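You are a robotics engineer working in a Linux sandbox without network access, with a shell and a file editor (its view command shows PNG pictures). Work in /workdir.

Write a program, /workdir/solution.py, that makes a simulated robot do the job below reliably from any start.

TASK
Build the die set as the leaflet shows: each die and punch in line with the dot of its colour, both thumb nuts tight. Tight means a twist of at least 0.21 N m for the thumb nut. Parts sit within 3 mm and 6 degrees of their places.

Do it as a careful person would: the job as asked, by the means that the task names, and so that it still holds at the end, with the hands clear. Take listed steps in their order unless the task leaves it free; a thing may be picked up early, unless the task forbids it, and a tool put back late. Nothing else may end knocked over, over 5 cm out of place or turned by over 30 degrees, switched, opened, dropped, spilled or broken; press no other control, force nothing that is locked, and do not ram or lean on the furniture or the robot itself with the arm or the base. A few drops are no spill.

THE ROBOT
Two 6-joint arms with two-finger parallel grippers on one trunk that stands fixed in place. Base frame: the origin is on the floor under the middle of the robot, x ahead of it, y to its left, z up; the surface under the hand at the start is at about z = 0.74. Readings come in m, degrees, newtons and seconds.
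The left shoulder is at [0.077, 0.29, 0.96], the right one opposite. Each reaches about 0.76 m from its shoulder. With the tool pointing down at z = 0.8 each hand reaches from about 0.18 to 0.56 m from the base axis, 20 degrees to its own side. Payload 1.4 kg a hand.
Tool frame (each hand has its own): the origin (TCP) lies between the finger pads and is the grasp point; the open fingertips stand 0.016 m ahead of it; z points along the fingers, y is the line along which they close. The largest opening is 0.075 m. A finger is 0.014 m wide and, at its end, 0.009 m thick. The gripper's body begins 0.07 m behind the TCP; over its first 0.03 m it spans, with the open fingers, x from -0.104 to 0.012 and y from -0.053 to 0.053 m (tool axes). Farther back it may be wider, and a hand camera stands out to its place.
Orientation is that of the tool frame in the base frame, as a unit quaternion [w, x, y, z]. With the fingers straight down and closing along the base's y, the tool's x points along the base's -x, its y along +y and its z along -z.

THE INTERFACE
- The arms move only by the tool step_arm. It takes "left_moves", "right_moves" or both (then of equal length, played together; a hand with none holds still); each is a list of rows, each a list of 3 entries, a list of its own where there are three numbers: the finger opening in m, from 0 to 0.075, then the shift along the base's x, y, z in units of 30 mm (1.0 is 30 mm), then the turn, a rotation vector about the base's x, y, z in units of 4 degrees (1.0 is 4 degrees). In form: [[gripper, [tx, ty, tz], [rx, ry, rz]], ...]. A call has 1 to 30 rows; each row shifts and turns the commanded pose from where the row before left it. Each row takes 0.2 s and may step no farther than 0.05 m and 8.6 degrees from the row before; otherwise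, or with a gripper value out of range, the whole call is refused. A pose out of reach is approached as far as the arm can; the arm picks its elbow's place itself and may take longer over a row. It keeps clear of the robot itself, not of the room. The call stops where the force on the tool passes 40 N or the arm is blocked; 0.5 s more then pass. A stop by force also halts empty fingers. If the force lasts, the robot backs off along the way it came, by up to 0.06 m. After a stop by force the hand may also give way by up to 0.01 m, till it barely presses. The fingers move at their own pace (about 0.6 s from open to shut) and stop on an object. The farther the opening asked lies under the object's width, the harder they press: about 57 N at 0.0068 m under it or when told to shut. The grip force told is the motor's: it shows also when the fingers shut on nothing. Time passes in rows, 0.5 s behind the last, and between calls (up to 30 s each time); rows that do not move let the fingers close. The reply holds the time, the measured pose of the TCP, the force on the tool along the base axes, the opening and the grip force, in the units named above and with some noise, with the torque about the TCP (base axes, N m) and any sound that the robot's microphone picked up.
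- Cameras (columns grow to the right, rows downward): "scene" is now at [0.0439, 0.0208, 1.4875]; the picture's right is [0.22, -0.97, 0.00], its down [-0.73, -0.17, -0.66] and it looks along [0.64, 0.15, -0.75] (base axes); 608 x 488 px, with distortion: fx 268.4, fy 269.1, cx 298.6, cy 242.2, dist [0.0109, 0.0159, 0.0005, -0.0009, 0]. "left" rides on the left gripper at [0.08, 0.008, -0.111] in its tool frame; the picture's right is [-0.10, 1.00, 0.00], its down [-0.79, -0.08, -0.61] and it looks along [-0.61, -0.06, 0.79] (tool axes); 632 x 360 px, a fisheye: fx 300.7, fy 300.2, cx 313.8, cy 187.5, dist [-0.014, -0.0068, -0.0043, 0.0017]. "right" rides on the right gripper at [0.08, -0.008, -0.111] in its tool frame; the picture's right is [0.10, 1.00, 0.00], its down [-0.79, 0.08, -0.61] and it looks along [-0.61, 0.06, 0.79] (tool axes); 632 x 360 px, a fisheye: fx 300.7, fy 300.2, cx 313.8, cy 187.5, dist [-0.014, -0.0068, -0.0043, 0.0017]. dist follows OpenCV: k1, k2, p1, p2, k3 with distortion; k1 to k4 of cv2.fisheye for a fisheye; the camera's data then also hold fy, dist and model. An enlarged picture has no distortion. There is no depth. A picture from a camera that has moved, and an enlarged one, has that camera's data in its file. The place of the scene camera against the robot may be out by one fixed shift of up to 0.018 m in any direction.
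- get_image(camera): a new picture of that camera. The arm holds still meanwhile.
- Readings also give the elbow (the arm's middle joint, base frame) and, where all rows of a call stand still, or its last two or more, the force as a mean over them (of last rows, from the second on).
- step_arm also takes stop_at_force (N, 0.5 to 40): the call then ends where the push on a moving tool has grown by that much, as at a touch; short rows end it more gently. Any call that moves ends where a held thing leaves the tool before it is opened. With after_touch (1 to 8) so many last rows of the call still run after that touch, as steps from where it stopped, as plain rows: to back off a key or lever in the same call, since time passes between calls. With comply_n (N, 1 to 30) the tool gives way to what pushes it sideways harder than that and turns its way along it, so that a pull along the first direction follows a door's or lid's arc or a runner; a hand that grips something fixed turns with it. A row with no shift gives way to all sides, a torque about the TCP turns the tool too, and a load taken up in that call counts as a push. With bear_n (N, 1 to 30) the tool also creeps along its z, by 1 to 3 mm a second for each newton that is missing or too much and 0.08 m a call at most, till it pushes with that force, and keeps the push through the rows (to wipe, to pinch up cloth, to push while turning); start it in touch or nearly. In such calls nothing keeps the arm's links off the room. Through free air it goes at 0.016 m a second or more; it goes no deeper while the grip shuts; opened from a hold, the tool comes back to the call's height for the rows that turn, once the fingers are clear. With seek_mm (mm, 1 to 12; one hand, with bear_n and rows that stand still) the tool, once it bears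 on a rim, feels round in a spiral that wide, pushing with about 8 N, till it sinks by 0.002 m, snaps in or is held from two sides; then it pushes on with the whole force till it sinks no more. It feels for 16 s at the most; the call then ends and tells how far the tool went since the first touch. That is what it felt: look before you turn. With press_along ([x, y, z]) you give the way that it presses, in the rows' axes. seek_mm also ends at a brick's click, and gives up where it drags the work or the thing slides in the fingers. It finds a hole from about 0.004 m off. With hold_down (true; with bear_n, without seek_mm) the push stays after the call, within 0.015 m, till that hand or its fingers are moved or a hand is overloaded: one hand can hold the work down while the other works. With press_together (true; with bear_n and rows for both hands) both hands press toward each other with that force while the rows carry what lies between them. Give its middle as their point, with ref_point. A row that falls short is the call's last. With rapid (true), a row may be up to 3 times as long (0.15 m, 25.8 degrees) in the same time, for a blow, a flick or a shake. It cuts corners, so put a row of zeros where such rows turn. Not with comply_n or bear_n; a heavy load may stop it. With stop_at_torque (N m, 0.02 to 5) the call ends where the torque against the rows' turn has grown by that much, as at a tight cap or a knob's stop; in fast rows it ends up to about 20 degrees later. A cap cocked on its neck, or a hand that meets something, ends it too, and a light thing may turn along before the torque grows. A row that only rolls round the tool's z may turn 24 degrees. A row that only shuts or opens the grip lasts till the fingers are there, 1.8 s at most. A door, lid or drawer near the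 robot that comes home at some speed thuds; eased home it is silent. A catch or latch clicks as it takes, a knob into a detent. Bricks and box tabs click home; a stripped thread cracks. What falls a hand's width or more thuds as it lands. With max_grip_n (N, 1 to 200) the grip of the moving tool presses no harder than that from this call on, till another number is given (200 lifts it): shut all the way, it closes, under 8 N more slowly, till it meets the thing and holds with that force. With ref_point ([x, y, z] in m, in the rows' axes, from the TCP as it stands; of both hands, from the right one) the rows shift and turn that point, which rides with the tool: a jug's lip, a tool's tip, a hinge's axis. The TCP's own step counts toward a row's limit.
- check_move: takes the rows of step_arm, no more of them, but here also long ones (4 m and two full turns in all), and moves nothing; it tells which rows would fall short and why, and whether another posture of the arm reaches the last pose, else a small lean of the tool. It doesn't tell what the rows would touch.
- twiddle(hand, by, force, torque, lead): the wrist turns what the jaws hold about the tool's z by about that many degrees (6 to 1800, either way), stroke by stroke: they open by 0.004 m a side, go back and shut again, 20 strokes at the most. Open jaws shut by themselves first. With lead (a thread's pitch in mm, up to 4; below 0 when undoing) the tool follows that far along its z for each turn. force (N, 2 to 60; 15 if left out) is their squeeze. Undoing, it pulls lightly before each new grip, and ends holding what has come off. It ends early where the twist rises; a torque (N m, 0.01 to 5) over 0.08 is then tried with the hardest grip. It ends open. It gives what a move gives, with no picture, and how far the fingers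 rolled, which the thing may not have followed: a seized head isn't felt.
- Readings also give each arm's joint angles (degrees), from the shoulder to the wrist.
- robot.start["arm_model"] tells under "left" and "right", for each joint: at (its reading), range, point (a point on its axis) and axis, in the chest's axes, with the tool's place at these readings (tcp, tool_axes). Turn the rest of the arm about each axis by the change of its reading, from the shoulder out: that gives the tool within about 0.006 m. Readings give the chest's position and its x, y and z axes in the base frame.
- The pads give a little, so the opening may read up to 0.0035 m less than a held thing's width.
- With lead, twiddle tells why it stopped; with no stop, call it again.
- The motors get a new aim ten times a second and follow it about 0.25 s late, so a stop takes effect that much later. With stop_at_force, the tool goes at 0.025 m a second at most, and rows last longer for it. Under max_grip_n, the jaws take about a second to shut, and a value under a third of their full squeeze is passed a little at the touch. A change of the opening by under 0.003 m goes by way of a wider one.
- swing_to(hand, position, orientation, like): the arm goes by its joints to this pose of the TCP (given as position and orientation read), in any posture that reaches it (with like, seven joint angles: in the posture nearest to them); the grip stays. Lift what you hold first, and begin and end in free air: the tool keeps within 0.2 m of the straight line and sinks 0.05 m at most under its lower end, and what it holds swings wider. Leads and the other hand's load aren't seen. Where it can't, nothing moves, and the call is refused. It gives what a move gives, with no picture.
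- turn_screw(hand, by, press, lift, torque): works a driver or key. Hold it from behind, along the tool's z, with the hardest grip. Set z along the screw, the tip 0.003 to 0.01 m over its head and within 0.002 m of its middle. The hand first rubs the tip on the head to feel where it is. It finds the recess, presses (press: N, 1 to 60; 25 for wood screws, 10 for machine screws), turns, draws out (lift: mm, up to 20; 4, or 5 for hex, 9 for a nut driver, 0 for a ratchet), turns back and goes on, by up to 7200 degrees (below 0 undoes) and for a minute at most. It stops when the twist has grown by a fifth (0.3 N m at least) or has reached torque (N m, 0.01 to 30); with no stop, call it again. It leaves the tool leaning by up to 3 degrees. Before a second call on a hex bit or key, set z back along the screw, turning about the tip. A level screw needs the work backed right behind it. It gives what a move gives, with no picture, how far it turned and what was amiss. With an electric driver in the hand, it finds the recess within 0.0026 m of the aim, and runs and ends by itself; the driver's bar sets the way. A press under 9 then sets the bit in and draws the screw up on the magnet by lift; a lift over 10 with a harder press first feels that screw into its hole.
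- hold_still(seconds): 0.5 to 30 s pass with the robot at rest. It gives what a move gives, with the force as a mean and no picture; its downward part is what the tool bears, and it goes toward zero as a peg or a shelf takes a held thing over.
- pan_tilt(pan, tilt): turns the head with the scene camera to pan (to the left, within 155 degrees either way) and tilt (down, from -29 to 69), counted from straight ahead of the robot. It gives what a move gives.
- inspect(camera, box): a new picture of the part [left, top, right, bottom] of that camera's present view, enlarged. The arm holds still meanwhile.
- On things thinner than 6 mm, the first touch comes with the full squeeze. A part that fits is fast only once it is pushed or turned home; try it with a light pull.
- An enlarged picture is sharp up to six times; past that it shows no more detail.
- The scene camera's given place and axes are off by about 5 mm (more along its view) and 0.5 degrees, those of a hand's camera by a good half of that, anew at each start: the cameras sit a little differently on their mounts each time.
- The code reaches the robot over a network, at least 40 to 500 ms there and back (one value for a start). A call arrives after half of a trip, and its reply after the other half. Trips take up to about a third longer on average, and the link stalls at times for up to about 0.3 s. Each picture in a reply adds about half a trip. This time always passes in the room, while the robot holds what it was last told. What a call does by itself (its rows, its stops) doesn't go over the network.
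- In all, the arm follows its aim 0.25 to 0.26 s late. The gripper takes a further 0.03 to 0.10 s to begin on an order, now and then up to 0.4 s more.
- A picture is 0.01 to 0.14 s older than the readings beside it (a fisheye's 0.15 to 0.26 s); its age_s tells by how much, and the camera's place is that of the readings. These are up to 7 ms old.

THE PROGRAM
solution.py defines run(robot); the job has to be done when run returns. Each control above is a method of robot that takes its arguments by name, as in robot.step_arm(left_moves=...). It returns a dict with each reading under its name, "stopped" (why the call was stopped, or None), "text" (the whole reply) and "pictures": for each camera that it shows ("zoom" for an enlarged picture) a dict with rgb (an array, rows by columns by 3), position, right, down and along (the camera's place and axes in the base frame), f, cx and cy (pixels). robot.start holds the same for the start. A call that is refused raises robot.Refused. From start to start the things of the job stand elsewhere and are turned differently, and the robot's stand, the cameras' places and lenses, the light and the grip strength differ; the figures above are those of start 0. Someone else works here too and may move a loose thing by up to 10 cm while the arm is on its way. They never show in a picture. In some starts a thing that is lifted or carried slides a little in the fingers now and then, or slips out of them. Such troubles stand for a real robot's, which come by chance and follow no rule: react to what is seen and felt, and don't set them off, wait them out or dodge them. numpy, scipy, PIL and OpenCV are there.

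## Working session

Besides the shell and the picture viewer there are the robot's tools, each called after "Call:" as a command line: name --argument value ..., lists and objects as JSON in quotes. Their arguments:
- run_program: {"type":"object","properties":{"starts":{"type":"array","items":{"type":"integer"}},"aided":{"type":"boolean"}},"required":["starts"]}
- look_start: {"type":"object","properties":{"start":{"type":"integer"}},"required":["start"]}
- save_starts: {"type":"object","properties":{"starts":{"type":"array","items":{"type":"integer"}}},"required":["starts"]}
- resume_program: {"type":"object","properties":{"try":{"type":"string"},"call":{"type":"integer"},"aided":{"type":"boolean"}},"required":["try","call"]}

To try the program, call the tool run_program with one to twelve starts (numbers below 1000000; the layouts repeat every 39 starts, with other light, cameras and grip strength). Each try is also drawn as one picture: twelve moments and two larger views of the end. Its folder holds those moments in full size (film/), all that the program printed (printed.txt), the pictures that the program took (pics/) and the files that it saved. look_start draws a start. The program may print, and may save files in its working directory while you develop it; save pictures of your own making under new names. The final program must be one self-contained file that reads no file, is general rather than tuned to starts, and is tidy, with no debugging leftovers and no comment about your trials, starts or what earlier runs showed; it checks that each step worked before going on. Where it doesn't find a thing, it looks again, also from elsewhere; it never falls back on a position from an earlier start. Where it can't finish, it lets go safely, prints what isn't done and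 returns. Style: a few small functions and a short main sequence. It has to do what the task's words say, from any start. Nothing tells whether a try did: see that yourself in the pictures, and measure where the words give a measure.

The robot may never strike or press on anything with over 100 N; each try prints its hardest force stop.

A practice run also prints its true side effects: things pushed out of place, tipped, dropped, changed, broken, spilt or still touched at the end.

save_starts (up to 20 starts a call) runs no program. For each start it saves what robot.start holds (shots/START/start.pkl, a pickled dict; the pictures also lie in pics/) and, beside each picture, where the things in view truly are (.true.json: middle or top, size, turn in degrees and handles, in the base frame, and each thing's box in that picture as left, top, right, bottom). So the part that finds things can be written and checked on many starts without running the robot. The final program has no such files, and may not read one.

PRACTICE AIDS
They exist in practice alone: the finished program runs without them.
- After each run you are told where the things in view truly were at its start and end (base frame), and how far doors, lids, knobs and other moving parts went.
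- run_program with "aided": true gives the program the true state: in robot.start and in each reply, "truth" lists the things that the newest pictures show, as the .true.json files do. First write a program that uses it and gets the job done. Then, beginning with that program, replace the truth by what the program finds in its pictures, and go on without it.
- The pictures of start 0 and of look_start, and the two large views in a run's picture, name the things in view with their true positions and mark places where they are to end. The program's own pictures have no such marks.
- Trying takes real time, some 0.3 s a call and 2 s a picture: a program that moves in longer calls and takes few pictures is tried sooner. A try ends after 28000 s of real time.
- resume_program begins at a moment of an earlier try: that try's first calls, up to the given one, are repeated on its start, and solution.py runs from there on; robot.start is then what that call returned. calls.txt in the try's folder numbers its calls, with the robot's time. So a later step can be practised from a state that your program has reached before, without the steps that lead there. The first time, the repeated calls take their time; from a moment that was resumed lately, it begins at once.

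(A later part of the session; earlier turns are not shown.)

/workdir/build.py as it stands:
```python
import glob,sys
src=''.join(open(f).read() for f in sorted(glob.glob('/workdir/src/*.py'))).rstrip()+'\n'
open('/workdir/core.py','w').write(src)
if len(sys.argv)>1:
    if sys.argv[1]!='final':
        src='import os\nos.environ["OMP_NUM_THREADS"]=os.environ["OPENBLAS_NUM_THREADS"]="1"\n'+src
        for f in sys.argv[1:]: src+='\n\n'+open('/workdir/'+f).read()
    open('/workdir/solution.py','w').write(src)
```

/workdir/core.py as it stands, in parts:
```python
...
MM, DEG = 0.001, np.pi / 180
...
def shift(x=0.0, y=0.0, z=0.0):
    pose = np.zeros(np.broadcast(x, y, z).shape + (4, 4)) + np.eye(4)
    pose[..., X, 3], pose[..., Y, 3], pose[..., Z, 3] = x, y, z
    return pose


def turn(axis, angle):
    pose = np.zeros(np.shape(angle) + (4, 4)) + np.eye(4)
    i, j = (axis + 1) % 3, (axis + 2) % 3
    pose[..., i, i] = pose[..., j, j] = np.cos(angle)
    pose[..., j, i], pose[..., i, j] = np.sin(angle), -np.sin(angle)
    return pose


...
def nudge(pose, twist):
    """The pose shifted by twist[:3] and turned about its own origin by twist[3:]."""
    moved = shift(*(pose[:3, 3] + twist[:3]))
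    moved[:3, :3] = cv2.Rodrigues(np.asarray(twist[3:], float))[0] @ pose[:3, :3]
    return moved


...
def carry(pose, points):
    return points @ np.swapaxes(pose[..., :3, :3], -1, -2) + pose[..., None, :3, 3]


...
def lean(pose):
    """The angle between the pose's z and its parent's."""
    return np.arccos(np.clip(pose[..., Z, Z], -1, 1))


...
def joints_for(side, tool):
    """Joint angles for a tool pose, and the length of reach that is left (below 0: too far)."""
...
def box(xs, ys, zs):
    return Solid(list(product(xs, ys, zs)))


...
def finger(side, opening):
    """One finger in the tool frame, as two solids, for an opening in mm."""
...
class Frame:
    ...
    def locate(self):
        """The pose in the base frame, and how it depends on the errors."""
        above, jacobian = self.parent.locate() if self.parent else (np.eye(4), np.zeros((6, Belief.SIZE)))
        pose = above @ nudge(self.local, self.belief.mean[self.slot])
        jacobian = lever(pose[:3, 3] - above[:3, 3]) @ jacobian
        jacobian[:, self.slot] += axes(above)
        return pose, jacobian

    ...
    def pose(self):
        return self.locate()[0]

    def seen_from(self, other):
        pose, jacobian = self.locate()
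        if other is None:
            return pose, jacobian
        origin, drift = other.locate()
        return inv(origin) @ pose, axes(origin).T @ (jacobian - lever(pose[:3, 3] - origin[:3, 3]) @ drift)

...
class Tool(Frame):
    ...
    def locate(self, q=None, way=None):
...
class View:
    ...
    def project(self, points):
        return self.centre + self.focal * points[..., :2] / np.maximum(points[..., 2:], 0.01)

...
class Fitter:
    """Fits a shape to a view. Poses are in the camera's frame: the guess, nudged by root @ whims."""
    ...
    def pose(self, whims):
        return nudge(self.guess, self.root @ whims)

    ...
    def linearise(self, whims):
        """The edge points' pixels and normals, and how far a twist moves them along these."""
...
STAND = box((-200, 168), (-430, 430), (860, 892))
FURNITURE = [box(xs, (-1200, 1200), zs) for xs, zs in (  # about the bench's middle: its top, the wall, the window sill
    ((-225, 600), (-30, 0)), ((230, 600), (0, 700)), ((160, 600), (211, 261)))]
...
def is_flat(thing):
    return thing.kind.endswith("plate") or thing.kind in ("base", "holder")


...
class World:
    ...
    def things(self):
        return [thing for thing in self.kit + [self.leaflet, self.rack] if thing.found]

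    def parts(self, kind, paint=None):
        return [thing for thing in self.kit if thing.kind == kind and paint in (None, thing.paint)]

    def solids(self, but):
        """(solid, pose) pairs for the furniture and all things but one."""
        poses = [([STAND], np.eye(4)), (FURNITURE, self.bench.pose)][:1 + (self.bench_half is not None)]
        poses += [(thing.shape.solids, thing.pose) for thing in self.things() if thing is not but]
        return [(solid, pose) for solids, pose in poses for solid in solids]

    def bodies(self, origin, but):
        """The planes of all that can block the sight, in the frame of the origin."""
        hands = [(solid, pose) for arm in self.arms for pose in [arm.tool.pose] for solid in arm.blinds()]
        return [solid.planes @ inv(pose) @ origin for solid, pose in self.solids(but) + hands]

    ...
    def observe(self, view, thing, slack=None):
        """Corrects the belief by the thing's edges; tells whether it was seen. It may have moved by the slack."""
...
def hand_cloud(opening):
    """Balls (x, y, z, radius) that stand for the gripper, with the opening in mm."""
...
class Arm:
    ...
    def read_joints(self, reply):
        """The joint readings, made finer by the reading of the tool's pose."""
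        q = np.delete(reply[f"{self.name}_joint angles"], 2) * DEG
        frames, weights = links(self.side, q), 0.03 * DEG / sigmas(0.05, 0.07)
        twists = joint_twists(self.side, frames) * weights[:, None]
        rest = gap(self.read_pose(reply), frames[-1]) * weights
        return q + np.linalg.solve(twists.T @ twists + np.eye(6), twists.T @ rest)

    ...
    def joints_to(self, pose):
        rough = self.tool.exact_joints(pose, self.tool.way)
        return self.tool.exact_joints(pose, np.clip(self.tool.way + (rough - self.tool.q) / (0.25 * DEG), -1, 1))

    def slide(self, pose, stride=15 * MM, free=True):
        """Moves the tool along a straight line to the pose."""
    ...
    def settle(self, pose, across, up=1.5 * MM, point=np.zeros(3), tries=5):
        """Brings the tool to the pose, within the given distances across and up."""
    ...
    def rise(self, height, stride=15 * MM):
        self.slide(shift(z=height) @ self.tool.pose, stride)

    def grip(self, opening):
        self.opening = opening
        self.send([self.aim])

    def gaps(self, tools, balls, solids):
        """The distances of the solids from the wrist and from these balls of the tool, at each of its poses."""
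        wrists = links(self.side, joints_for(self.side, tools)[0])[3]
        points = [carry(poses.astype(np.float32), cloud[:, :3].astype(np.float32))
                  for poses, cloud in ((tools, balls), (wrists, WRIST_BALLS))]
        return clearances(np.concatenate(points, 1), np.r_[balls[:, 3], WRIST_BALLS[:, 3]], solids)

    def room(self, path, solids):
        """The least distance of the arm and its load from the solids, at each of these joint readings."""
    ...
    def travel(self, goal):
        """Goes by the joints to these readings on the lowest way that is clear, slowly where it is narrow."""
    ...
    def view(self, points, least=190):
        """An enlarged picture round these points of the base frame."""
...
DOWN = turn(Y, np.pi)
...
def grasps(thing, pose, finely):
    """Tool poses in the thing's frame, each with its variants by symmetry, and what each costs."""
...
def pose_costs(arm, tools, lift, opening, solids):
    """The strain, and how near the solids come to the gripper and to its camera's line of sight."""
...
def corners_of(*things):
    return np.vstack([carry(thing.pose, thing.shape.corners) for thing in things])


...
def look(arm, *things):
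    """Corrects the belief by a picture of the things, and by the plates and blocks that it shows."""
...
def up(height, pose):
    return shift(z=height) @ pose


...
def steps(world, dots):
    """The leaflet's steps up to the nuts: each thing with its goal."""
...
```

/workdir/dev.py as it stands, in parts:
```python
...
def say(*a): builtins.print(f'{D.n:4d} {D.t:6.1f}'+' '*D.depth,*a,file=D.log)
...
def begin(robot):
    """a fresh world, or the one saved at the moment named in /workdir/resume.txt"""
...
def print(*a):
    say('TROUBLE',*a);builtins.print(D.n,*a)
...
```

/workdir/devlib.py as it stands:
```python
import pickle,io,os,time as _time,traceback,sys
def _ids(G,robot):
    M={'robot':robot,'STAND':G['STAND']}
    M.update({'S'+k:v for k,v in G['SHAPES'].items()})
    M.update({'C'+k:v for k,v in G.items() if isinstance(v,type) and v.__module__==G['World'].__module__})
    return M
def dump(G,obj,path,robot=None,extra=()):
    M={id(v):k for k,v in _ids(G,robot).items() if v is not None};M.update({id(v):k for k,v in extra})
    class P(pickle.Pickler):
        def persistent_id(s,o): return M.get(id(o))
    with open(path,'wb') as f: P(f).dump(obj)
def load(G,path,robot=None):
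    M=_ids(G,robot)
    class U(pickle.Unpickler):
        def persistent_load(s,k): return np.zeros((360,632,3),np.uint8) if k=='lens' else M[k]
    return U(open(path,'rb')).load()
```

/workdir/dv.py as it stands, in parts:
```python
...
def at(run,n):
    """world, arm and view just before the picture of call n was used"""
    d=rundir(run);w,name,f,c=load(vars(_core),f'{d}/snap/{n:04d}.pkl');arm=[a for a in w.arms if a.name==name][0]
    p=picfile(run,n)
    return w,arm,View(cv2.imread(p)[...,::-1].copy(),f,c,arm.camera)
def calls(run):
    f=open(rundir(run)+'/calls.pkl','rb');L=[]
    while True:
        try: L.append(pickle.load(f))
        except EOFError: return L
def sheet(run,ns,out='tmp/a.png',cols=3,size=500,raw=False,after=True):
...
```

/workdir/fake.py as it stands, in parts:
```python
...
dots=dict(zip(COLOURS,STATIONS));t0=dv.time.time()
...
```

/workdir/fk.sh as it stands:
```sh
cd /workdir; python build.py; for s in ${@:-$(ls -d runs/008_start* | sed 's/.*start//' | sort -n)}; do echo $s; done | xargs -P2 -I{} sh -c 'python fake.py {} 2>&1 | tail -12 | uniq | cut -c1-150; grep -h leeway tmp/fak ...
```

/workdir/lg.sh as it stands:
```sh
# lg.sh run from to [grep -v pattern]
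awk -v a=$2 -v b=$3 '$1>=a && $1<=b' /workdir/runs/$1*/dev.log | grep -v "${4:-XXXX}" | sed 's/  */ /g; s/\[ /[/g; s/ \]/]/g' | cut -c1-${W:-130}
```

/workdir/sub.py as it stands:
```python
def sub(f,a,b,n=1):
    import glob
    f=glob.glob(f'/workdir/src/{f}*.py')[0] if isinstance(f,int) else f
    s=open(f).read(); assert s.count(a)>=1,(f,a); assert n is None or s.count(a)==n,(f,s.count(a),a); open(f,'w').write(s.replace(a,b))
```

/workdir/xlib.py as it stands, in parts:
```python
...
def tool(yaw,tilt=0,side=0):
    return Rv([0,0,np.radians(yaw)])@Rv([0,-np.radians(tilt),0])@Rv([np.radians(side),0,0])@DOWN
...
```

View /workdir/tmp/a.png

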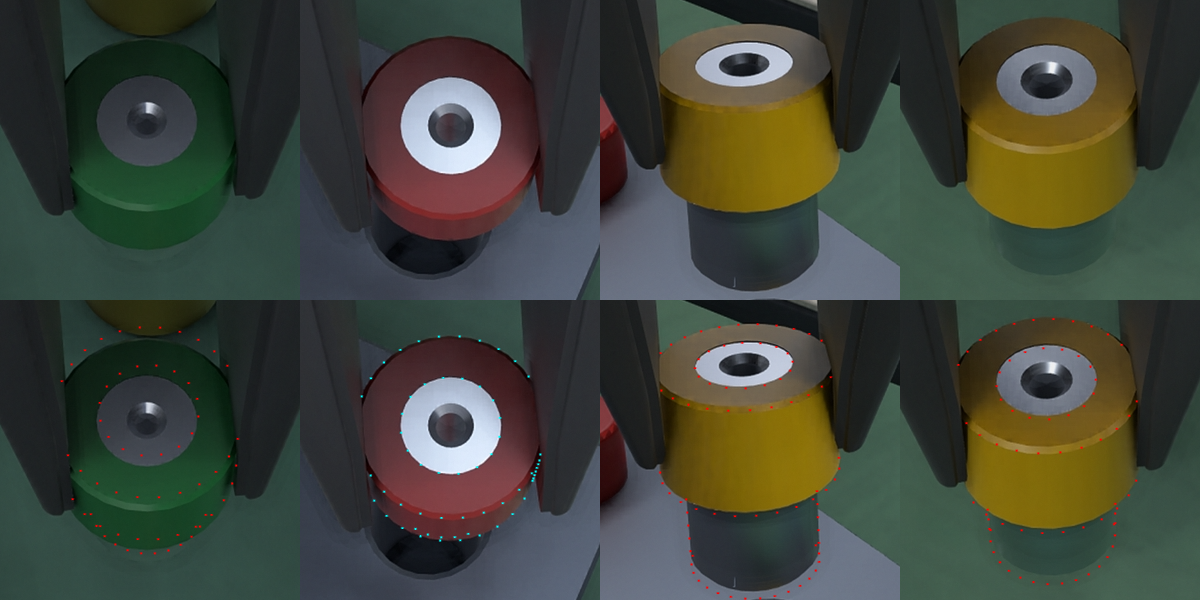

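```bash
cd /workdir && bash lg.sh 022_start13 27 50 "holder\|plate" | cut -c1-150; grep -h "PICK\|PUT\|release\|result\|TROUBLE\|hold \|plan" runs/022_start13/dev.log | sed 's/  */ /g' | cut -c1-100 | sed -n 5,34p; echo; grep -h "PICK\|PUT\|release\|result\|TROUBLE\|hold \|plan" runs/022_start0/dev.log | sed 's/  */ /g' | cut -c1-100 | head -40
```

```text
 27 52.1 see silver base 0.92 d [-2.9 -0.7 1.2 0.3 -0.3 -0.2] sd[0.5 0.3 0.4] f746
 27 52.1 CHECKPOINT 27
 27 52.1 plan cost 9.7 0.2s
 27 52.1 PICK green die left tilt 42 roll 0 [-3.7 5.9 30.8]
 28 56.4 travel left [58.4 57.4 67.1 12.8 87.5 1.8] miss [0.2 0.2 -0.3 0.1 0.4 0.3]
 29 56.4 see green die 0.92 d [-1.3 1.7 2.9 -0.1 -0. 0.] sd[0.4 0.2 0.9] f819
 30 58.1 slide 3.5 miss [1.4 -3.3 3.4 -0.6 -0.4 0.1] F [-4.6, 6.7, 0.5]
 31 59.3 slide 4.9 miss [0.8 -0.4 1. -0.2 -0.1 -0.1] F [-4.4, 6.7, 0.3]
 32 60.7 slide 16.8 miss [-0.1 -0.6 -0. -0.2 -0.2 0.] F [0.3, -0.9, 1.2]
 33 60.7 see green die 0.81 d [-4.1 0.3 -0.9 0.1 -0.4 0.] sd[0.3 0.2 0.5] f856
 34 62.5 slide 2.7 miss [0.3 -0.5 0.2 -0.1 0.1 0.1] F [-3.3, 2.5, 3.2]
 35 63.7 slide 10.5 miss [0.9 -1.3 2.3 -0.4 -0.3 -0.1] F [-4.3, 6.1, 2.0]
 36 63.7 see green die 0.81 d [0.4 -0.1 0.3 0. 0.1 0.] sd[0.3 0.1 0.5] f896
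 37 65.6 slide 2.4 miss [-0.5 0.7 0.1 0.2 0.1 -0.1] F [-1.7, 0.9, -1.5]
 38 66.7 grip 0.0 -> 16.3 57.0
 39 68.3 slide 30.0 miss [0. -1. 2.3 -0.5 -0.3 -0.] F [-0.6, 1.9, -1.7]
 40 68.3 see green die 0.74/0.79 d [-0.3 -0.3 0.3 -0. -0.5 0.1] sd[0.3 0.1 0.5] f1371
 40 68.3 hold [0.4 -0.3 -0.1 -0. -0.3 0.]
 40 68.3 PUT green die silver base [-37.5 0. 12.]
 40 68.3 release 0.0
 41 73.3 travel left [8.9 28.5 89.5 39.1 51.1 -54.2] miss [-0.4 -0.9 0. 0.5 -0.6 -1.2]
 42 73.3 see silver base 0.81 d [-0.8 -0.8 0.3 0.1 -0.1 -0.1] sd[0.4 0.5 0.9] f706
 43 76.2 travel left [9. 37.3 99.7 20.5 51.2 -54.] miss [1.2 3.2 1.6 -3. 5.3 -0.4]
 44 76.2 see green die 0.69/0.84 d [-0.1 -0.1 0.5 -0. -0.1 0.1] sd[0.4 0.2 0.7] f408
 44 76.2 see silver base 0.67 d [-0.6 -0.6 1.4 0.1 0.1 0.3] sd[0.2 0.4 0.4] f408
 44 76.2 over [5.8 -5.9 66.7] entry 12 L5.5
 45 79.0 slide 50.7 miss [-4.4 5. -49. 5.7 1.3 0.5] F [-10.5, 11.4, 22.3]
 46 81.1 slide 49.5 miss [-4.3 5.2 -48.3 6. 1.3 0.6] F [-11.6, 11.8, 25.7]
 47 83.1 slide 48.8 miss [-2.9 5.7 -43.5 6.2 0.7 0.7] F [-14.0, 13.4, 27.3]
 48 85.1 !! step_arm stopped in row 6 (left hand): the force on the tool passed its limit at 40 N (the readings are from after the
 48 85.1 TROUBLE the left arm stopped in row 6 (left hand): the force on the tool passed its limit at 40 N (the readings are from 
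 49 86.1 grip 0.0 -> 16.1 57.0
 50 88.0 plan cost 6.1 1.4s
 50 88.0 PUT green die None [410.2 43.6 740.]
 50 88.0 release 0.0
 40 68.3 release 0.0
 48 85.1 TROUBLE the left arm stopped in row 6 (left hand): the force on the tool passed its limit a
 50 88.0 plan cost 6.1 1.4s
 50 88.0 PUT green die None [410.2 43.6 740. ]
 50 88.0 release 0.0
 62 104.1 result green die [-0.1 0.6 -1.4] L0.4
 67 110.1 plan cost 4.6 0.3s
 67 110.1 PICK green die left tilt -10 roll 0 [-0.8 -0.5 32. ]
 78 129.6 hold [-0.7 0. -1.1 0. -1.1 0.1]
 78 129.6 PUT green die silver base [-37.5 0. 12. ]
 78 129.6 release 0.0
 113 175.6 result green die [-0.1 0.2 -0.1] L0.3
 113 175.6 plan cost 11.1 3.8s
 113 175.6 PICK red die right tilt 20 roll 0 [-0.6 3.3 32.1]
 125 200.0 hold [-4. -0.4 2.4 -4.5 -2. 0.1]
 125 200.0 PUT red die None [409.7 44.1 740. ]
 125 200.0 release 0.0
 138 216.7 result red die [-1.2 -3.2 -3.1] L0.3
 138 216.7 plan cost 7.4 0.4s
 138 216.7 PICK red die left tilt 10 roll 0 [ 1.9 0.3 31.8]
 150 237.5 hold [-0.6 0. 0.9 -0.4 -1.5 0. ]
 150 237.5 PUT red die silver base [-12.5 0. 12. ]
 150 237.5 TROUBLE the red die cannot be put down as it is held
 152 240.8 plan cost 8.8 1.9s
 152 240.8 PUT red die None [409.4 44.8 740. ]
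 152 240.8 release 0.0
 162 252.7 result red die [-0.5 0.6 -1.3] L1.3
 167 258.4 plan cost 7.3 0.4s
 167 258.4 PICK red die left tilt 10 roll 0 [ 1.9 0.3 31.8]
 177 274.4 hold [-1.7 -0.1 0.3 0.3 -2.7 0.1]

 27 46.0 plan cost 4.1 0.3s
 27 46.0 PICK green die left tilt -10 roll 0 [-0.7 -0.6 32. ]
 39 59.2 hold [ 0.6 -0.1 0.2 0.1 -0.9 0.1]
 39 59.2 PUT green die silver base [-37.5 0. 12. ]
 39 59.2 release 0.0
 61 83.5 result green die [-0. 0.4 -0. ] L0.2
 61 83.5 plan cost 10.2 0.3s
 61 83.5 PICK red die right tilt 28 roll 0 [-0.6 4.6 31.9]
 73 104.7 hold [-0.8 0.3 1.2 -0.2 -0.9 0.1]
 73 104.7 PUT red die silver base [-12.5 0. 12. ]
 73 104.7 release 7.0
 103 140.4 result red die [ 0.3 0.1 -0.2] L0.1
 103 140.4 plan cost 11.0 2.8s
 103 140.4 PICK yellow die right tilt 10 roll 0 [ 0. 1.9 31.8]
 112 153.7 hold [-1.8 0.2 0.6 -0.2 -2.2 0.1]
 112 153.7 PUT yellow die None [401.6 -49.8 740. ]
 112 153.7 release 0.0
 124 166.0 result yellow die [ 0.1 0.2 -0.8] L0.8
 124 166.0 plan cost 7.8 0.7s
 124 166.0 PICK yellow die left tilt 28 roll 0 [ 4.6 -0.2 31.9]
 140 190.8 hold [-1.7 -0.4 1.1 -0.3 -1.1 -0.3]
 140 190.8 PUT yellow die silver base [12.5 0. 12. ]
 140 190.8 release 7.0
 267 319.1 TROUBLE the yellow die is not where it was put
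 275 333.8 TROUBLE the yellow die cannot be reached
 283 348.7 TROUBLE the yellow die cannot be reached
 291 361.9 TROUBLE the yellow die cannot be reached
 299 374.9 TROUBLE the yellow die cannot be reached
 307 388.5 TROUBLE the yellow die cannot be reached
 315 402.6 TROUBLE the yellow die cannot be reached
 323 416.0 TROUBLE the yellow die cannot be reached
```

```bash
cd /workdir && cat >> dv.py <<'E'
def nearest(w,arm,k=3):
    S=w.solids(arm.held);names={id(so):f'{x}#{i}' for x in w.things() for i,so in enumerate(x.shape.solids)};names.update({id(so):n for so,n in zip(FURNITURE+[STAND],['top','wall','sill','stand'])})
    R=[(arm.room(arm.tool.q[None],[x])[0]/MM,names[id(x[0])]) for x in S];return [(round(a,1),b) for a,b in sorted(R)[:k]]
E
python - <<'E'
from dv import *
w,arm,v=at('022_start13',44);print(nearest(w,arm))
print(carry(arm.tool.pose.__class__(0) if 0 else inv(arm.tool.pose)@w.base.pose,np.array([[-.063,0,.128],[.063,0,.128]]))/MM)
for c in calls('022_start13')[42:47]: print(c[0],c[1],c[3].get('left_force'),c[3].get('left_wrist_torque'))
sheet('022_start13',[42,44],cols=2,size=520)
E
```

```text
[(np.float64(3.2), 'silver base#1'), (np.float64(6.4), 'silver base#2'), (np.float64(16.5), 'silver base#4')]
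[[-31.164  -6.947   4.741]
 [ 53.213  17.185 -85.67 ]]
43 step_arm [-3.5, 4.5, 14.0] [-0.28, 0.0, -0.14]
44 inspect None None
45 step_arm [-10.5, 11.4, 22.3] [-0.52, -0.11, -0.18]
46 step_arm [-11.6, 11.8, 25.7] [-0.56, -0.23, -0.27]
47 step_arm [-14.0, 13.4, 27.3] [-0.65, -0.41, -0.25]
```

View /workdir/tmp/a.png

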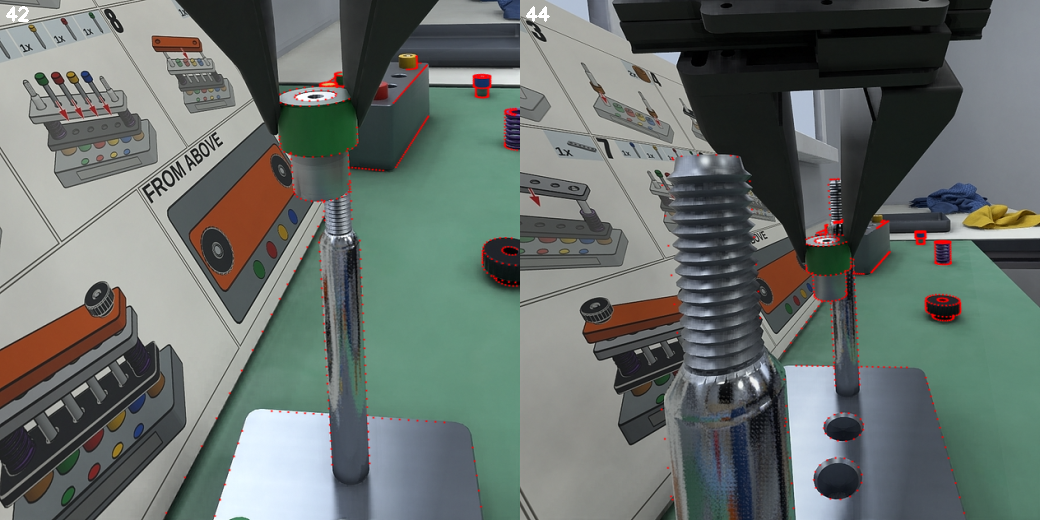

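```bash
cd /workdir && python - <<'E'
from dv import *
w,arm,v=at('022_start13',42);w.observe(v,w.base)
C=calls('022_start13');rows=C[42][2]['left_moves'];aim=arm.aim.copy();S=w.solids(arm.held);B=inv(w.base.pose)
def show(q,tag):
    T=arm.tool.locate(q,np.zeros(6))[0];print(tag,(B@T@arm.held.seen_from(arm.tool)[0])[:3,3].round(4)*1000,(lean(DOWN@T)/DEG).round(1),(arm.room(q[None],S)/MM).round(1))
show(arm.tool.q,'now')
for g,t,r in rows:
    aim=nudge(aim,np.r_[np.array(t)*.03,np.array(r)*4*DEG]);show(joints_for(1,aim)[0],'aim')
for i in(42,44,45,46): show(arm.read_joints(C[i][3]),f'got{i+1}')
w,arm,v=at('022_start13',44);w.observe(v,arm.held);w.observe(v,w.base);print(nearest(w,arm))
print(carry(inv(w.base.pose)@arm.tool.pose,finger(-1,16)[0].corners)/MM)
E
```

```text
now [-38.9  -0.6 131.5] 41.1 [13.3]
aim [-37.5  -0.2 112.9] 41.1 [10.5]
aim [-37.5  -1.   97.7] 41.1 [10.3]
aim [-37.2  -1.1  83.7] 41.2 [8.6]
aim [-36.7  -0.6  70.5] 41.3 [9.3]
aim [-36.1   0.3  57. ] 41.4 [9.]
aim [-35.4   1.8  44.1] 41.4 [6.9]
aim [-34.7   3.4  33.5] 41.5 [7.8]
aim [-34.7   3.4  33.5] 41.5 [7.8]
got43 [-45.3  -2.4  76.6] 46.7 [3.3]
got45 [-46.5  -2.9  75.2] 47.1 [2.1]
got46 [-46.6  -2.9  74.6] 47.3 [2.2]
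got47 [-47.   -1.1  69.7] 47.3 [2.2]
[(np.float64(4.0), 'silver base#1'), (np.float64(7.2), 'silver base#2'), (np.float64(17.4), 'silver base#4')]
[[-54.198   2.236 102.756]
 [-55.372   8.119 102.858]
 [-45.161   4.212  92.923]
 [-46.336  10.095  93.025]
 [-49.837   2.463 139.759]
 [-51.795  12.268 139.929]
 [-22.393   8.462 109.895]
 [-24.351  18.267 110.066]]
```

```bash
cd /workdir && cat x9.py; ls runs | tail -12; cat resume.txt
```

```text
def support(arm,d):
    o=round(arm.width/MM);P=np.vstack([s.corners for s in [PALM,CAMERA_HOUSING,*finger(1,o),*finger(-1,o)]]);return (P@d).max()
def probe(arm,d,plane_pose,spots,opening,skip):
    """brings tool direction d against the plane z=0 of plane_pose"""
    w=arm.world;arm.grip(opening);d=np.array(d)/norm(d);h=support(arm,d)
    R=make_pose([0,0,0],Rotation.align_vectors([[0,0,-1]],[d])[0])
    C=np.array([plane_pose@shift(x,y,h+0.03)@turn(Z,a*DEG)@R for x,y in spots for a in range(0,360,15)]);C=C[w.on_bench(carry(C,CAMERA_HOUSING.corners),.01).all(1)]
    so=[s for s in w.solids(None) if s[0] not in skip]
    c=strain(arm,C,0.03);n=plane_pose[:3,2]
    ok=np.flatnonzero(np.isfinite(c));ok=ok[np.argsort(c[ok])][:600]
    for i in ok:
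        q=np.array([arm.joints_to(shift(*(n*-k))@C[i]) for k in (0,.04)])
        if arm.room(q,so).min()>=0.02: break
    else: say('no pose',d);return
    arm.travel(arm.joints_to(C[i]));arm.settle(C[i],1e-3,1e-3,tries=2)
    for k in (12,20,28,36,44):
        arm.slide(shift(*(n*-k*MM))@C[i],4*MM,free=False)
        T=inv(plane_pose)@arm.tool.pose;got=T[2,3];want=h+.03-k*MM
        if got-want>4*MM: break
    dd=-T[2,:3];say('PROBE',dd*100,f'open {opening/MM:.0f} model {support(arm,dd)/MM:.1f} found {got/MM:.1f} over {(got-want)/MM:.1f}')
    arm.slide(C[i])
@guarded
def run(robot):
    rob,w,st=begin(robot)
    dots=survey(rob,w);say(dots)
    for arm in w.arms:
        take_turn(arm);get_bearings(arm)
    checkpoint(dots=dots,i=0)
    L,R=w.arms
    B=shift(z=BENCH_Z);spots=list(product(np.arange(.4,.66,.04),np.arange(-.4,.7,.04)))
    for d in ([1,0,.62],[1,0,.45],[1,0,.2],[1,.6,.4],[1,-.6,.4]):
      for arm in(L,):
        take_turn(arm)
        try: probe(arm,d,B,spots,17*MM,[FURNITURE[0]])
        except Trouble as e: say(e);arm.slide(shift(-.03,0,.03)@arm.tool.pose)
016_start3
017_start3
018_start3
019_start3
020_start13
021_start0
021_start13
021_start3
021_start5
022_start0
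022_start13
022_start3
016_start3 27
```

```bash
cd /workdir && cat > x9.py <<'E'
def probe(arm,x,y,spin):
    w=arm.world;o=round(arm.width/MM);stud=[(s,w.base.pose) for s in w.base.shape.solids[3:5]]
    pose=lambda z: shift(*(w.base.pose@shift(.063,0,.128))[:3,3])@turn(Z,spin)@DOWN@shift(-x*MM,-y*MM,-z*MM)
    zs=np.arange(30,-100,-.5);g=arm.gaps(np.array([pose(z) for z in zs]),hand_cloud(o),stud).min(1);model=zs[np.argmax(g<0)] if (g<0).any() else -100
    arm.slide(pose(max(model+22,(inv(arm.tool.pose)@w.base.pose@shift(.063,0,.128))[2,3]/MM)));arm.settle(pose(model+22),.7*MM,2*MM);look(arm,w.base);arm.settle(pose(model+22),.7*MM,2*MM,tries=2)
    out=[]
    for k in (14,8,2,-4,-10,-16):
        arm.slide(pose(model+k),4*MM,free=False);P=(inv(arm.tool.pose)@w.base.pose@shift(.063,0,.128))[:3,3]/MM;out.append(P)
        if P[2]-model-k>4: break
    say('PROBE',x,y,'model',model,'got',*out[-2:],'F',D.last[arm.name+'_force'],'room',f'{arm.gaps(arm.tool.pose[None],hand_cloud(o),stud).min()/MM:.1f}')
    arm.rise((30-P[2])*MM)
def portraits(arm,t):
    w=arm.world;S=w.solids(t);V,own=grasps(t,t.pose,False)
    c=pose_costs(arm,up(.012,t.pose@V),.03,.075 if is_flat(t) else .05,S);tilt=np.degrees(np.arcsin(-V[:,0,2,0]))
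    for want in(-25,0,20,42):
        k=(c+np.abs(tilt-want)[:,None]+own[:,None]*is_flat(t));i=np.unravel_index(k.argmin(),k.shape)
        if np.isfinite(k[i]) and abs(tilt[i[0]]-want)<12:
            arm.opening=.075 if is_flat(t) else .05
            arm.travel(arm.joints_to(up(.03,t.pose@V[i])));look(arm,t);arm.slide(up(.012,t.pose@V[i]))
            w.observe(arm.view(corners_of(t),100),t);say('PORTRAIT',t,round(tilt[i[0]]))
@guarded
def run(robot):
    rob,w,st=begin(robot);arm=w.arms[0]
    arm.grip(17*MM);spin=np.radians(0)
    arm.travel(arm.joints_to(shift(*(w.base.pose@shift(.063,0,.128+.04))[:3,3])@turn(Z,spin)@DOWN))
    for x,y in[(-14,11),(-20,-11),(-28,11),(-40,-12),(-55,13),(-75,-14),(-20,0),(-50,0),(0,0),(0,24),(-30,26),(-60,32),(0,40),(20,12),(45,10)]:
        try: probe(arm,x,y,spin)
        except Trouble as e: say(e);arm.rise(.06)
    for t in[w.parts('die')[0],w.parts('die')[3],w.parts('punch')[2],w.parts('spacer')[0],w.parts('spring')[0],*w.parts('nut')]:
        try: portraits(arm,t)
        except Trouble as e: say(e)
E
echo "022_start3 27" > resume.txt; python build.py dev.py x9.py; python - <<'E'
import json,glob
T=json.load(open(glob.glob('/workdir/shots/3/pics/*scene.true.json')[0]));T=T if isinstance(T,list) else list(T.values())[0]
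for a in T: print({k:v for k,v in a.items() if k in('name','size')})
E
```

```text
Traceback (most recent call last):
  File "<stdin>", line 3, in <module>
TypeError: 'float' object is not iterable
```

Call:
resume_program --try "022_start3" --call 27 --aided true

```text
start 3: the program ran to its end; ended at 328 s after 223 calls; force stops 0; side effects: none; picture: runs/023_start3/film.png
truly, at the start (base frame, m): die set base middle [0.319, 0.273, 0.804], turned -65.0 degrees; green die middle [0.279, -0.067, 0.752], turned 142.0 degrees; green punch middle [0.39, -0.103, 0.777], turned -100.0 degrees; red die middle [0.353, -0.056, 0.798], turned -100.0 degrees; red punch middle [0.376, -0.182, 0.777], turned -100.0 degrees; yellow die middle [0.333, -0.174, 0.798], turned -100.0 degrees; yellow punch middle [0.396, -0.064, 0.777], turned -100.0 degrees; blue die middle [0.262, -0.213, 0.752], turned -152.0 degrees; blue punch middle [0.383, -0.142, 0.777], turned -100.0 degrees; black stripper plate middle [0.367, 0.618, 0.756], turned -96.0 degrees; silver punch plate middle [0.442, 0.611, 0.757], turned -96.0 degrees; orange top plate middle [0.258, 0.529, 0.752], turned 119.0 degrees; bronze spacer middle [0.275, -0.015, 0.748], turned 86.0 degrees; purple spring middle [0.284, 0.057, 0.756], turned -159.0 degrees; bronze spacer middle [0.258, -0.112, 0.748], turned 165.0 degrees; purple spring middle [0.344, 0.082, 0.756], turned 30.0 degrees
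truly, at the end (base frame, m): die set base middle [0.319, 0.273, 0.804], turned -65.0 degrees; green die middle [0.279, -0.067, 0.752], turned 143.0 degrees; green punch middle [0.39, -0.103, 0.777], turned -99.0 degrees; red die middle [0.353, -0.057, 0.798], turned -99.0 degrees; red punch middle [0.376, -0.182, 0.777], turned -100.0 degrees; yellow die middle [0.333, -0.174, 0.798], turned -100.0 degrees; yellow punch middle [0.396, -0.064, 0.777], turned -100.0 degrees; blue die middle [0.262, -0.213, 0.752], turned -152.0 degrees; blue punch middle [0.383, -0.142, 0.777], turned -100.0 degrees; black stripper plate middle [0.367, 0.618, 0.756], turned -96.0 degrees; silver punch plate middle [0.442, 0.611, 0.757], turned -96.0 degrees; orange top plate middle [0.258, 0.529, 0.752], turned 119.0 degrees; bronze spacer middle [0.275, -0.015, 0.748], turned 86.0 degrees; purple spring middle [0.284, 0.057, 0.756], turned -159.0 degrees; bronze spacer middle [0.258, -0.112, 0.748], turned 165.0 degrees; purple spring middle [0.344, 0.082, 0.756], turned 30.0 degrees
cpu 23
```

```bash
cd /workdir && grep "PROBE\|PORTRAIT\|!!\|MISS" runs/023_start3/dev.log | sed 's/  */ /g' | cut -c1-150; python - <<'E'
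from dv import *
C=calls('023_start3');S={}
for c in C:
    for a in c[3].get('truth',()): S[a['name']]=a.get('size')
print(S)
E
```

```text
 41 65.5 PROBE -14 11 model 9.0 got [-14.2 10.8 5.5] [-14.1 10.8 5. ] F [-1.4, 1.8, 7.0] room -0.9
 46 70.2 MISS silver punch plate 0.00 d [0. 0. 0. 0. 0. 0.] sd[1.5 0.6 0.8] f442
 50 75.8 PROBE -20 -11 model 2.0 got [-20.3 -10.8 4.8] [-20. -11.2 4.4] F [-0.2, -1.0, 6.9] room 0.6
 56 82.9 PROBE -28 11 model -11.5 got [-28.6 10.7 5.1] [-28.6 11. 4.5] F [2.9, -0.8, 8.6] room 5.9
 65 93.9 PROBE -40 -12 model -18.5 got [-40.6 -12.1 -13.1] [-40.5 -12.6 -13.5] F [0.5, 0.2, 11.0] room 4.8
 71 101.4 PROBE -55 13 model -31.5 got [-53.9 13.6 -13.3] F [1.2, -2.6, 7.6] room 8.3
 75 106.1 MISS silver punch plate 0.00 d [0. 0. 0. 0. 0. 0.] sd[1.5 0.7 0.8] f436
 78 110.2 PROBE -75 -14 model -39.5 got [-74.8 -14.2 -30.9] [-75.2 -14.5 -32.9] F [-1.2, 0.5, 6.6] room 4.5
 88 123.9 PROBE -20 0 model -68.5 got [-19.9 -0.4 -62.8] [-19.7 0. -63.2] F [-1.1, 1.9, 9.8] room 1.7
 96 135.3 PROBE -50 0 model -68.5 got [-50. 0.2 -63.2] [-50. 0.4 -63.6] F [-2.5, 2.2, 11.0] room 2.2
 105 148.1 PROBE 0 0 model -68.5 got [ 0.2 0.1 -66.1] [ 0.4 0.1 -68.3] F [-1.2, -0.3, 6.0] room -0.3
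 112 157.6 PROBE 0 24 model -21.5 got [ 0.3 24.2 -10.3] [ 0.3 24.1 -10.5] F [2.0, -1.4, 8.0] room 1.7
 118 165.1 PROBE -30 26 model -26.5 got [-30.4 25.9 -12.1] [-29.8 26.1 -12.9] F [2.7, -1.3, 7.6] room 2.5
 126 175.7 PROBE -60 32 model -34.0 got [-60.6 31.7 -31.3] [-60.1 32. -33.3] F [-1.2, 0.6, 6.3] room 0.6
 132 183.6 MISS orange top plate 0.00 d [0. 0. 0. 0. 0. 0.] sd[1.4 0.5 0.6] f147
 138 191.4 PROBE 0 40 model -68.5 got [ 0.4 40.8 -76.1] [ 2.7 41.3 -79.4] F [-0.6, -0.8, 4.7] room 1.0
 146 203.5 PROBE 20 12 model -100 got [ 19.7 11.9 -81.9] F [0.0, -0.7, 3.7] room 1.5
 157 218.2 PROBE 45 10 model -100 got [ 40.5 9.9 -65.5] F [-12.2, 0.8, 23.8] room 21.4
 162 226.9 PORTRAIT green die -20
 166 230.4 PORTRAIT green die 0
 170 234.3 PORTRAIT green die 20
 174 237.9 PORTRAIT green die 42
 178 242.2 PORTRAIT blue die 20
 182 245.8 PORTRAIT blue die 42
 186 252.5 PORTRAIT yellow punch -30
 190 256.1 PORTRAIT yellow punch 0
 194 261.8 PORTRAIT yellow punch 20
 198 265.4 PORTRAIT yellow punch 42
 202 272.6 PORTRAIT bronze spacer -20
 206 276.1 PORTRAIT bronze spacer 0
 210 279.7 PORTRAIT bronze spacer 20
 214 283.3 PORTRAIT bronze spacer 42
 218 289.1 PORTRAIT purple spring -20
 222 296.6 PORTRAIT purple spring 0
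 226 300.2 PORTRAIT purple spring 20
 230 305.1 PORTRAIT purple spring 42
 234 310.5 PORTRAIT black nut 42
 238 317.2 PORTRAIT black nut -20
 242 321.2 PORTRAIT black nut 0
 246 324.7 MISS black nut 0.44 d [0. 0. 0. 0. 0. 0.] sd[0.8 0.5 0.5] f1795
 246 324.7 PORTRAIT black nut 20
 250 328.1 PORTRAIT black nut 42
{'die set base': [0.17, 0.08, 0.128], 'green die': [0.019, 0.019, 0.024], 'green punch': [0.015, 0.015, 0.061], 'red die': [0.019, 0.019, 0.024], 'red punch': [0.015, 0.015, 0.061], 'yellow die': [0.019, 0.019, 0.024], 'yellow punch': [0.015, 0.015, 0.061], 'blue die': [0.019, 0.019, 0.024], 'blue punch': [0.015, 0.015, 0.061], 'black stripper plate': [0.16, 0.042, 0.008], 'silver punch plate': [0.16, 0.042, 0.01], 'orange top plate': [0.16, 0.042, 0.012], 'bronze spacer': [0.022, 0.022, 0.016], 'purple spring': [0.022, 0.022, 0.032]}
```

```bash
cd /workdir && cat > x9.py <<'E'
def probe(arm,start,d,spin,n=12):
    w=arm.world;start=np.array(start,float);d=np.array(d,float)
    pose=lambda p: shift(*(w.base.pose@shift(.063,0,.128))[:3,3])@turn(Z,spin)@DOWN@shift(*-p*MM)
    at=lambda:(inv(arm.tool.pose)@w.base.pose@shift(.063,0,.128))[:3,3]/MM
    arm.slide(pose(np.r_[start[:2],32]));arm.slide(pose(start));look(arm,w.base);arm.settle(pose(start),1*MM,1*MM,tries=2)
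    out=[]
    for k in range(1,n):
        arm.slide(pose(start+d*4*k),4*MM,free=False);out.append(at())
        if (start+d*4*k-at())@d>4.5: break
    F=D.last[arm.name+'_force'];look(arm,w.base)
    say('PROBE',start,d,'got',*out[-2:],at(),'F',F)
    arm.slide(pose(start));arm.slide(pose(np.r_[start[:2],32]))
@guarded
def run(robot):
    rob,w,st=begin(robot);arm=w.arms[0]
    arm.grip(17*MM);spin=np.radians(-90)
    arm.travel(arm.joints_to(shift(*(w.base.pose@shift(.063,0,.128+.04))[:3,3])@turn(Z,spin)@DOWN))
    P=[((-22,12,10),(1,0,0)),((-46,12,-1),(1,0,0)),((-46,-12,-8),(1,0,0)),((-76,14,-20),(1,0,0)),((-114,16,-39),(1,0,0)),((-118,16,-55),(1,0,0)),
       ((22,12,10),(-1,0,0)),((25,12,-3),(-1,0,0)),((26,14,-22),(-1,0,0)),((28,16,-50),(-1,0,0)),
       ((0,32,10),(0,-1,0)),((0,35,-3),(0,-1,0)),((-20,-35,-3),(0,1,0)),((0,42,-22),(0,-1,0)),((-40,-42,-22),(0,1,0)),((0,52,-40),(0,-1,0)),((-60,-55,-55),(0,1,0)),
       ((-50,47,-50),(0,0,-1)),((-90,0,-50),(0,0,-1)),((-20,-47,-50),(0,0,-1))]
    for p,d in P:
        try: probe(arm,p,d,spin)
        except Trouble as e: say(e);arm.rise(.08)
E
python build.py dev.py x9.py
```

```text
(no output)
```

Call:
resume_program --try "022_start3" --call 27 --aided true

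```text
start 3: the program ran to its end; ended at 333 s after 242 calls; force stops 0; side effects: none; picture: runs/024_start3/film.png
truly, at the start (base frame, m): die set base middle [0.319, 0.273, 0.804], turned -65.0 degrees; green die middle [0.279, -0.067, 0.752], turned 142.0 degrees; green punch middle [0.39, -0.103, 0.777], turned -100.0 degrees; red die middle [0.353, -0.056, 0.798], turned -100.0 degrees; red punch middle [0.376, -0.182, 0.777], turned -100.0 degrees; yellow die middle [0.333, -0.174, 0.798], turned -100.0 degrees; yellow punch middle [0.396, -0.064, 0.777], turned -100.0 degrees; blue die middle [0.262, -0.213, 0.752], turned -152.0 degrees; blue punch middle [0.383, -0.142, 0.777], turned -100.0 degrees; black stripper plate middle [0.367, 0.618, 0.756], turned -96.0 degrees; silver punch plate middle [0.442, 0.611, 0.757], turned -96.0 degrees; orange top plate middle [0.258, 0.529, 0.752], turned 119.0 degrees; bronze spacer middle [0.275, -0.015, 0.748], turned 86.0 degrees; purple spring middle [0.284, 0.057, 0.756], turned -159.0 degrees; bronze spacer middle [0.258, -0.112, 0.748], turned 165.0 degrees; purple spring middle [0.344, 0.082, 0.756], turned 30.0 degrees
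truly, at the end (base frame, m): die set base middle [0.319, 0.273, 0.804], turned -65.0 degrees; green die middle [0.279, -0.067, 0.752], turned 142.0 degrees; green punch middle [0.39, -0.103, 0.777], turned -100.0 degrees; red die middle [0.353, -0.056, 0.798], turned -100.0 degrees; red punch middle [0.376, -0.182, 0.777], turned -100.0 degrees; yellow die middle [0.333, -0.174, 0.798], turned -100.0 degrees; yellow punch middle [0.396, -0.064, 0.777], turned -100.0 degrees; blue die middle [0.262, -0.213, 0.752], turned -152.0 degrees; blue punch middle [0.383, -0.142, 0.777], turned -100.0 degrees; silver punch plate middle [0.442, 0.611, 0.757], turned -96.0 degrees; orange top plate middle [0.258, 0.529, 0.752], turned 119.0 degrees; bronze spacer middle [0.275, -0.015, 0.748], turned 86.0 degrees; purple spring middle [0.284, 0.057, 0.756], turned -159.0 degrees; bronze spacer middle [0.258, -0.112, 0.748], turned 165.0 degrees; purple spring middle [0.344, 0.082, 0.756], turned 30.0 degrees; thumb nut middle [0.271, 0.139, 0.748], turned -69.0 degrees
cpu 15
```

```bash
cd /workdir && grep "PROBE\|!!" runs/024_start3/dev.log | sed 's/  */ /g' | cut -c1-150
```

```text
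 38 60.6 PROBE [-22. 12. 10.] [1. 0. 0.] got [-11.7 12.8 9.8] [-10.7 12.6 9.3] [-11.4 11.8 10.6] F [-3.1, 4.5, 0.6]
 49 72.1 PROBE [-46. 12. -1.] [1. 0. 0.] got [-35.8 13.1 -3.1] [-35.3 13.4 -2.9] [-36. 13.2 -2.5] F [-1.9, 3.1, -0.1]
 60 84.2 PROBE [-46. -12. -8.] [1. 0. 0.] got [-36.4 -12. -7.1] [-35.7 -12.2 -7.4] [-35.9 -12.6 -7. ] F [-4.1, 4.0, -0.2]
 75 101.2 PROBE [-76. 14. -20.] [1. 0. 0.] got [-55.3 13.9 -20.3] [-54.7 14. -20.5] [-55. 13.6 -19.7] F [-2.2, 5.2, 0.6]
 90 118.9 PROBE [-114. 16. -39.] [1. 0. 0.] got [-83.2 15.7 -38.5] [-82.6 15.4 -39.2] [-82.9 14.8 -38.9] F [-1.0, 4.3, 1.0]
 102 133.6 PROBE [-118. 16. -55.] [1. 0. 0.] got [-99. 16. -55.7] [-98.7 15.7 -55.8] [-98.9 15.1 -55.7] F [1.4, 3.3, -2.2]
 113 148.4 PROBE [22. 12. 10.] [-1. 0. 0.] got [10.2 11.8 10. ] [10. 11.7 9.7] [10.6 10.8 9.9] F [3.9, -5.7, 0.2]
 125 160.7 PROBE [25. 12. -3.] [-1. 0. 0.] got [11.7 12. -2.9] [11.3 12. -3.1] [11.5 11.3 -2.8] F [2.1, -5.3, -0.9]
 136 172.9 PROBE [ 26. 14. -22.] [-1. 0. 0.] got [ 13.4 14. -22.4] [ 13. 13.8 -22.6] [ 13.2 13.5 -22.5] F [2.5, -4.0, 0.6]
 147 186.0 PROBE [ 28. 16. -50.] [-1. 0. 0.] got [ 14.3 16.4 -50.7] [ 13.4 16.7 -50.4] [ 13.3 15.8 -50.4] F [2.0, -4.7, -0.7]
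 157 197.2 PROBE [ 0. 32. 10.] [ 0. -1. 0.] got [ 0.3 22.1 9. ] [ 0.6 21.7 8.7] [ 0.6 21.4 9.1] F [-4.0, -0.6, -0.9]
 169 209.6 PROBE [ 0. 35. -3.] [ 0. -1. 0.] got [ 0.4 22.9 -4.3] [-0.4 22.1 -4.9] [-0.2 22.3 -4.6] F [-6.2, -0.2, 0.4]
 182 224.1 PROBE [-20. -35. -3.] [0. 1. 0.] got [-20.1 -22.2 -2.6] [-19.1 -21.4 -2.1] [-19. -22.5 -2. ] F [6.0, 0.8, -1.0]
 192 235.7 PROBE [ 0. 42. -22.] [ 0. -1. 0.] got [ -1.5 31.2 -22.5] [ -1.7 30.7 -22.8] [ -2.3 30.4 -22.9] F [-5.1, 1.3, 0.3]
 204 250.2 PROBE [-40. -42. -22.] [0. 1. 0.] got [-39.1 -30. -21.8] [-39. -29.1 -21.6] [-38.6 -30.7 -21.5] F [6.5, -0.5, -1.3]
 216 265.1 PROBE [ 0. 52. -40.] [ 0. -1. 0.] got [ 0.2 37.1 -39.8] [ 0.3 36.7 -41.8] [ -0.3 36.4 -41.7] F [-4.8, 0.1, 0.3]
 228 281.2 PROBE [-60. -55. -55.] [0. 1. 0.] got [-59.4 -38.2 -55. ] [-58.9 -37.6 -54.7] [-59.1 -38.7 -54.4] F [5.7, 0.4, -1.5]
 240 296.8 PROBE [-50. 47. -50.] [ 0. 0. -1.] got [-50.1 46.8 -62.9] [-50.3 46.6 -63.3] [-51.2 46.5 -62.9] F [-3.3, 2.2, 8.1]
 255 315.1 PROBE [-90. 0. -50.] [ 0. 0. -1.] got [-90. -0.3 -75.6] [-89.7 -0.5 -76. ] [-90.1 -0.3 -75.3] F [-2.1, 1.0, 8.2]
 267 329.6 PROBE [-20. -47. -50.] [ 0. 0. -1.] got [-19.9 -47. -62.7] [-19.8 -47. -62.8] [-19.8 -47. -62.2] F [-2.1, 0.8, 7.6]
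```

```bash
cd /workdir && python - <<'E'
from sub import sub
sub(20,'''@cache
def finger(side, opening):
    """One finger in the tool frame, as two solids, for an opening in mm."""''','''@cache
def finger(side, opening):
    """How one finger looks in the tool frame, as two solids, for an opening in mm."""''')
sub(20,'''PALM = box((-104, 12), (-53, 53), (-100, -70))
''','''FINGER_STEPS = [  # the room that a finger takes up, as blocks: x from and to, thickness, z from and to
    (-7, 7, 9, 4, 16.5), (-32, 7.5, 10, -13, 4.5), (-51, 9.5, 18, -33, -13), (-79, 9.5, 24, -42, -33),
    (-96, 10, 26.5, -64, -42)]
PALM, SLIDE = box((-104, 12), (-53, 53), (-100, -70)), box((-80, -8), (-53, 53), (-70, -63))
''')
sub(60,'''    tips, roots = zip(*(finger(side, opening) for side in (-1, 1)))
    groups = [(tips, 5 * MM, 0), (roots, 9 * MM, 1 * MM), ([PALM], 9 * MM, 2 * MM)]
''','''    steps = [box((back, front), side * (opening / 2 + np.array([0, thickness])), zs)
             for back, front, thickness, *zs in FINGER_STEPS for side in (-1, 1)]
    groups = [(steps[:4], 5 * MM, 0), (steps[4:], 9 * MM, 1 * MM), ([PALM, SLIDE], 9 * MM, 2 * MM)]
''')
E
python build.py; python - <<'E'
from dv import *
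print(len(hand_cloud(17)))
ims=[]
for ns in((194,206,226,242),(198,214,230,250)):
  row=[]
  for n in ns:
    w,arm,v=at('023_start3',n);k=min(w.kit[5:],key=lambda t:norm(t.pose[:3,3]+[0,0,t.shape.height]-arm.tool.pose[:3,3]));w.observe(v,k)
    P=v.project(carry(k.seen_from(v.camera)[0],k.shape.solids[0].corners));c=P.mean(0);h=np.ptp(P,axis=0).max()*.68
    s=320/(2*h);im=cv2.warpAffine(v.rgb[...,::-1],np.c_[np.eye(2)*s,160-c*s],(320,320),flags=cv2.INTER_CUBIC);im=(255*(im/255)**.7).astype(np.uint8)
    F=Fitter(v,k.shape,k.paint,k.seen_from(v.camera)[0],np.zeros((6,6)),w.bodies(v.camera.pose,k));dots(im,(F.linearise(np.zeros(6))[0]-c)*s+160,(0,0,255));row.append(im[::-1,::-1])
  ims.append(np.hstack(row))
cv2.imwrite('tmp/a.png',np.vstack(ims))
E
```

```text
1602
```

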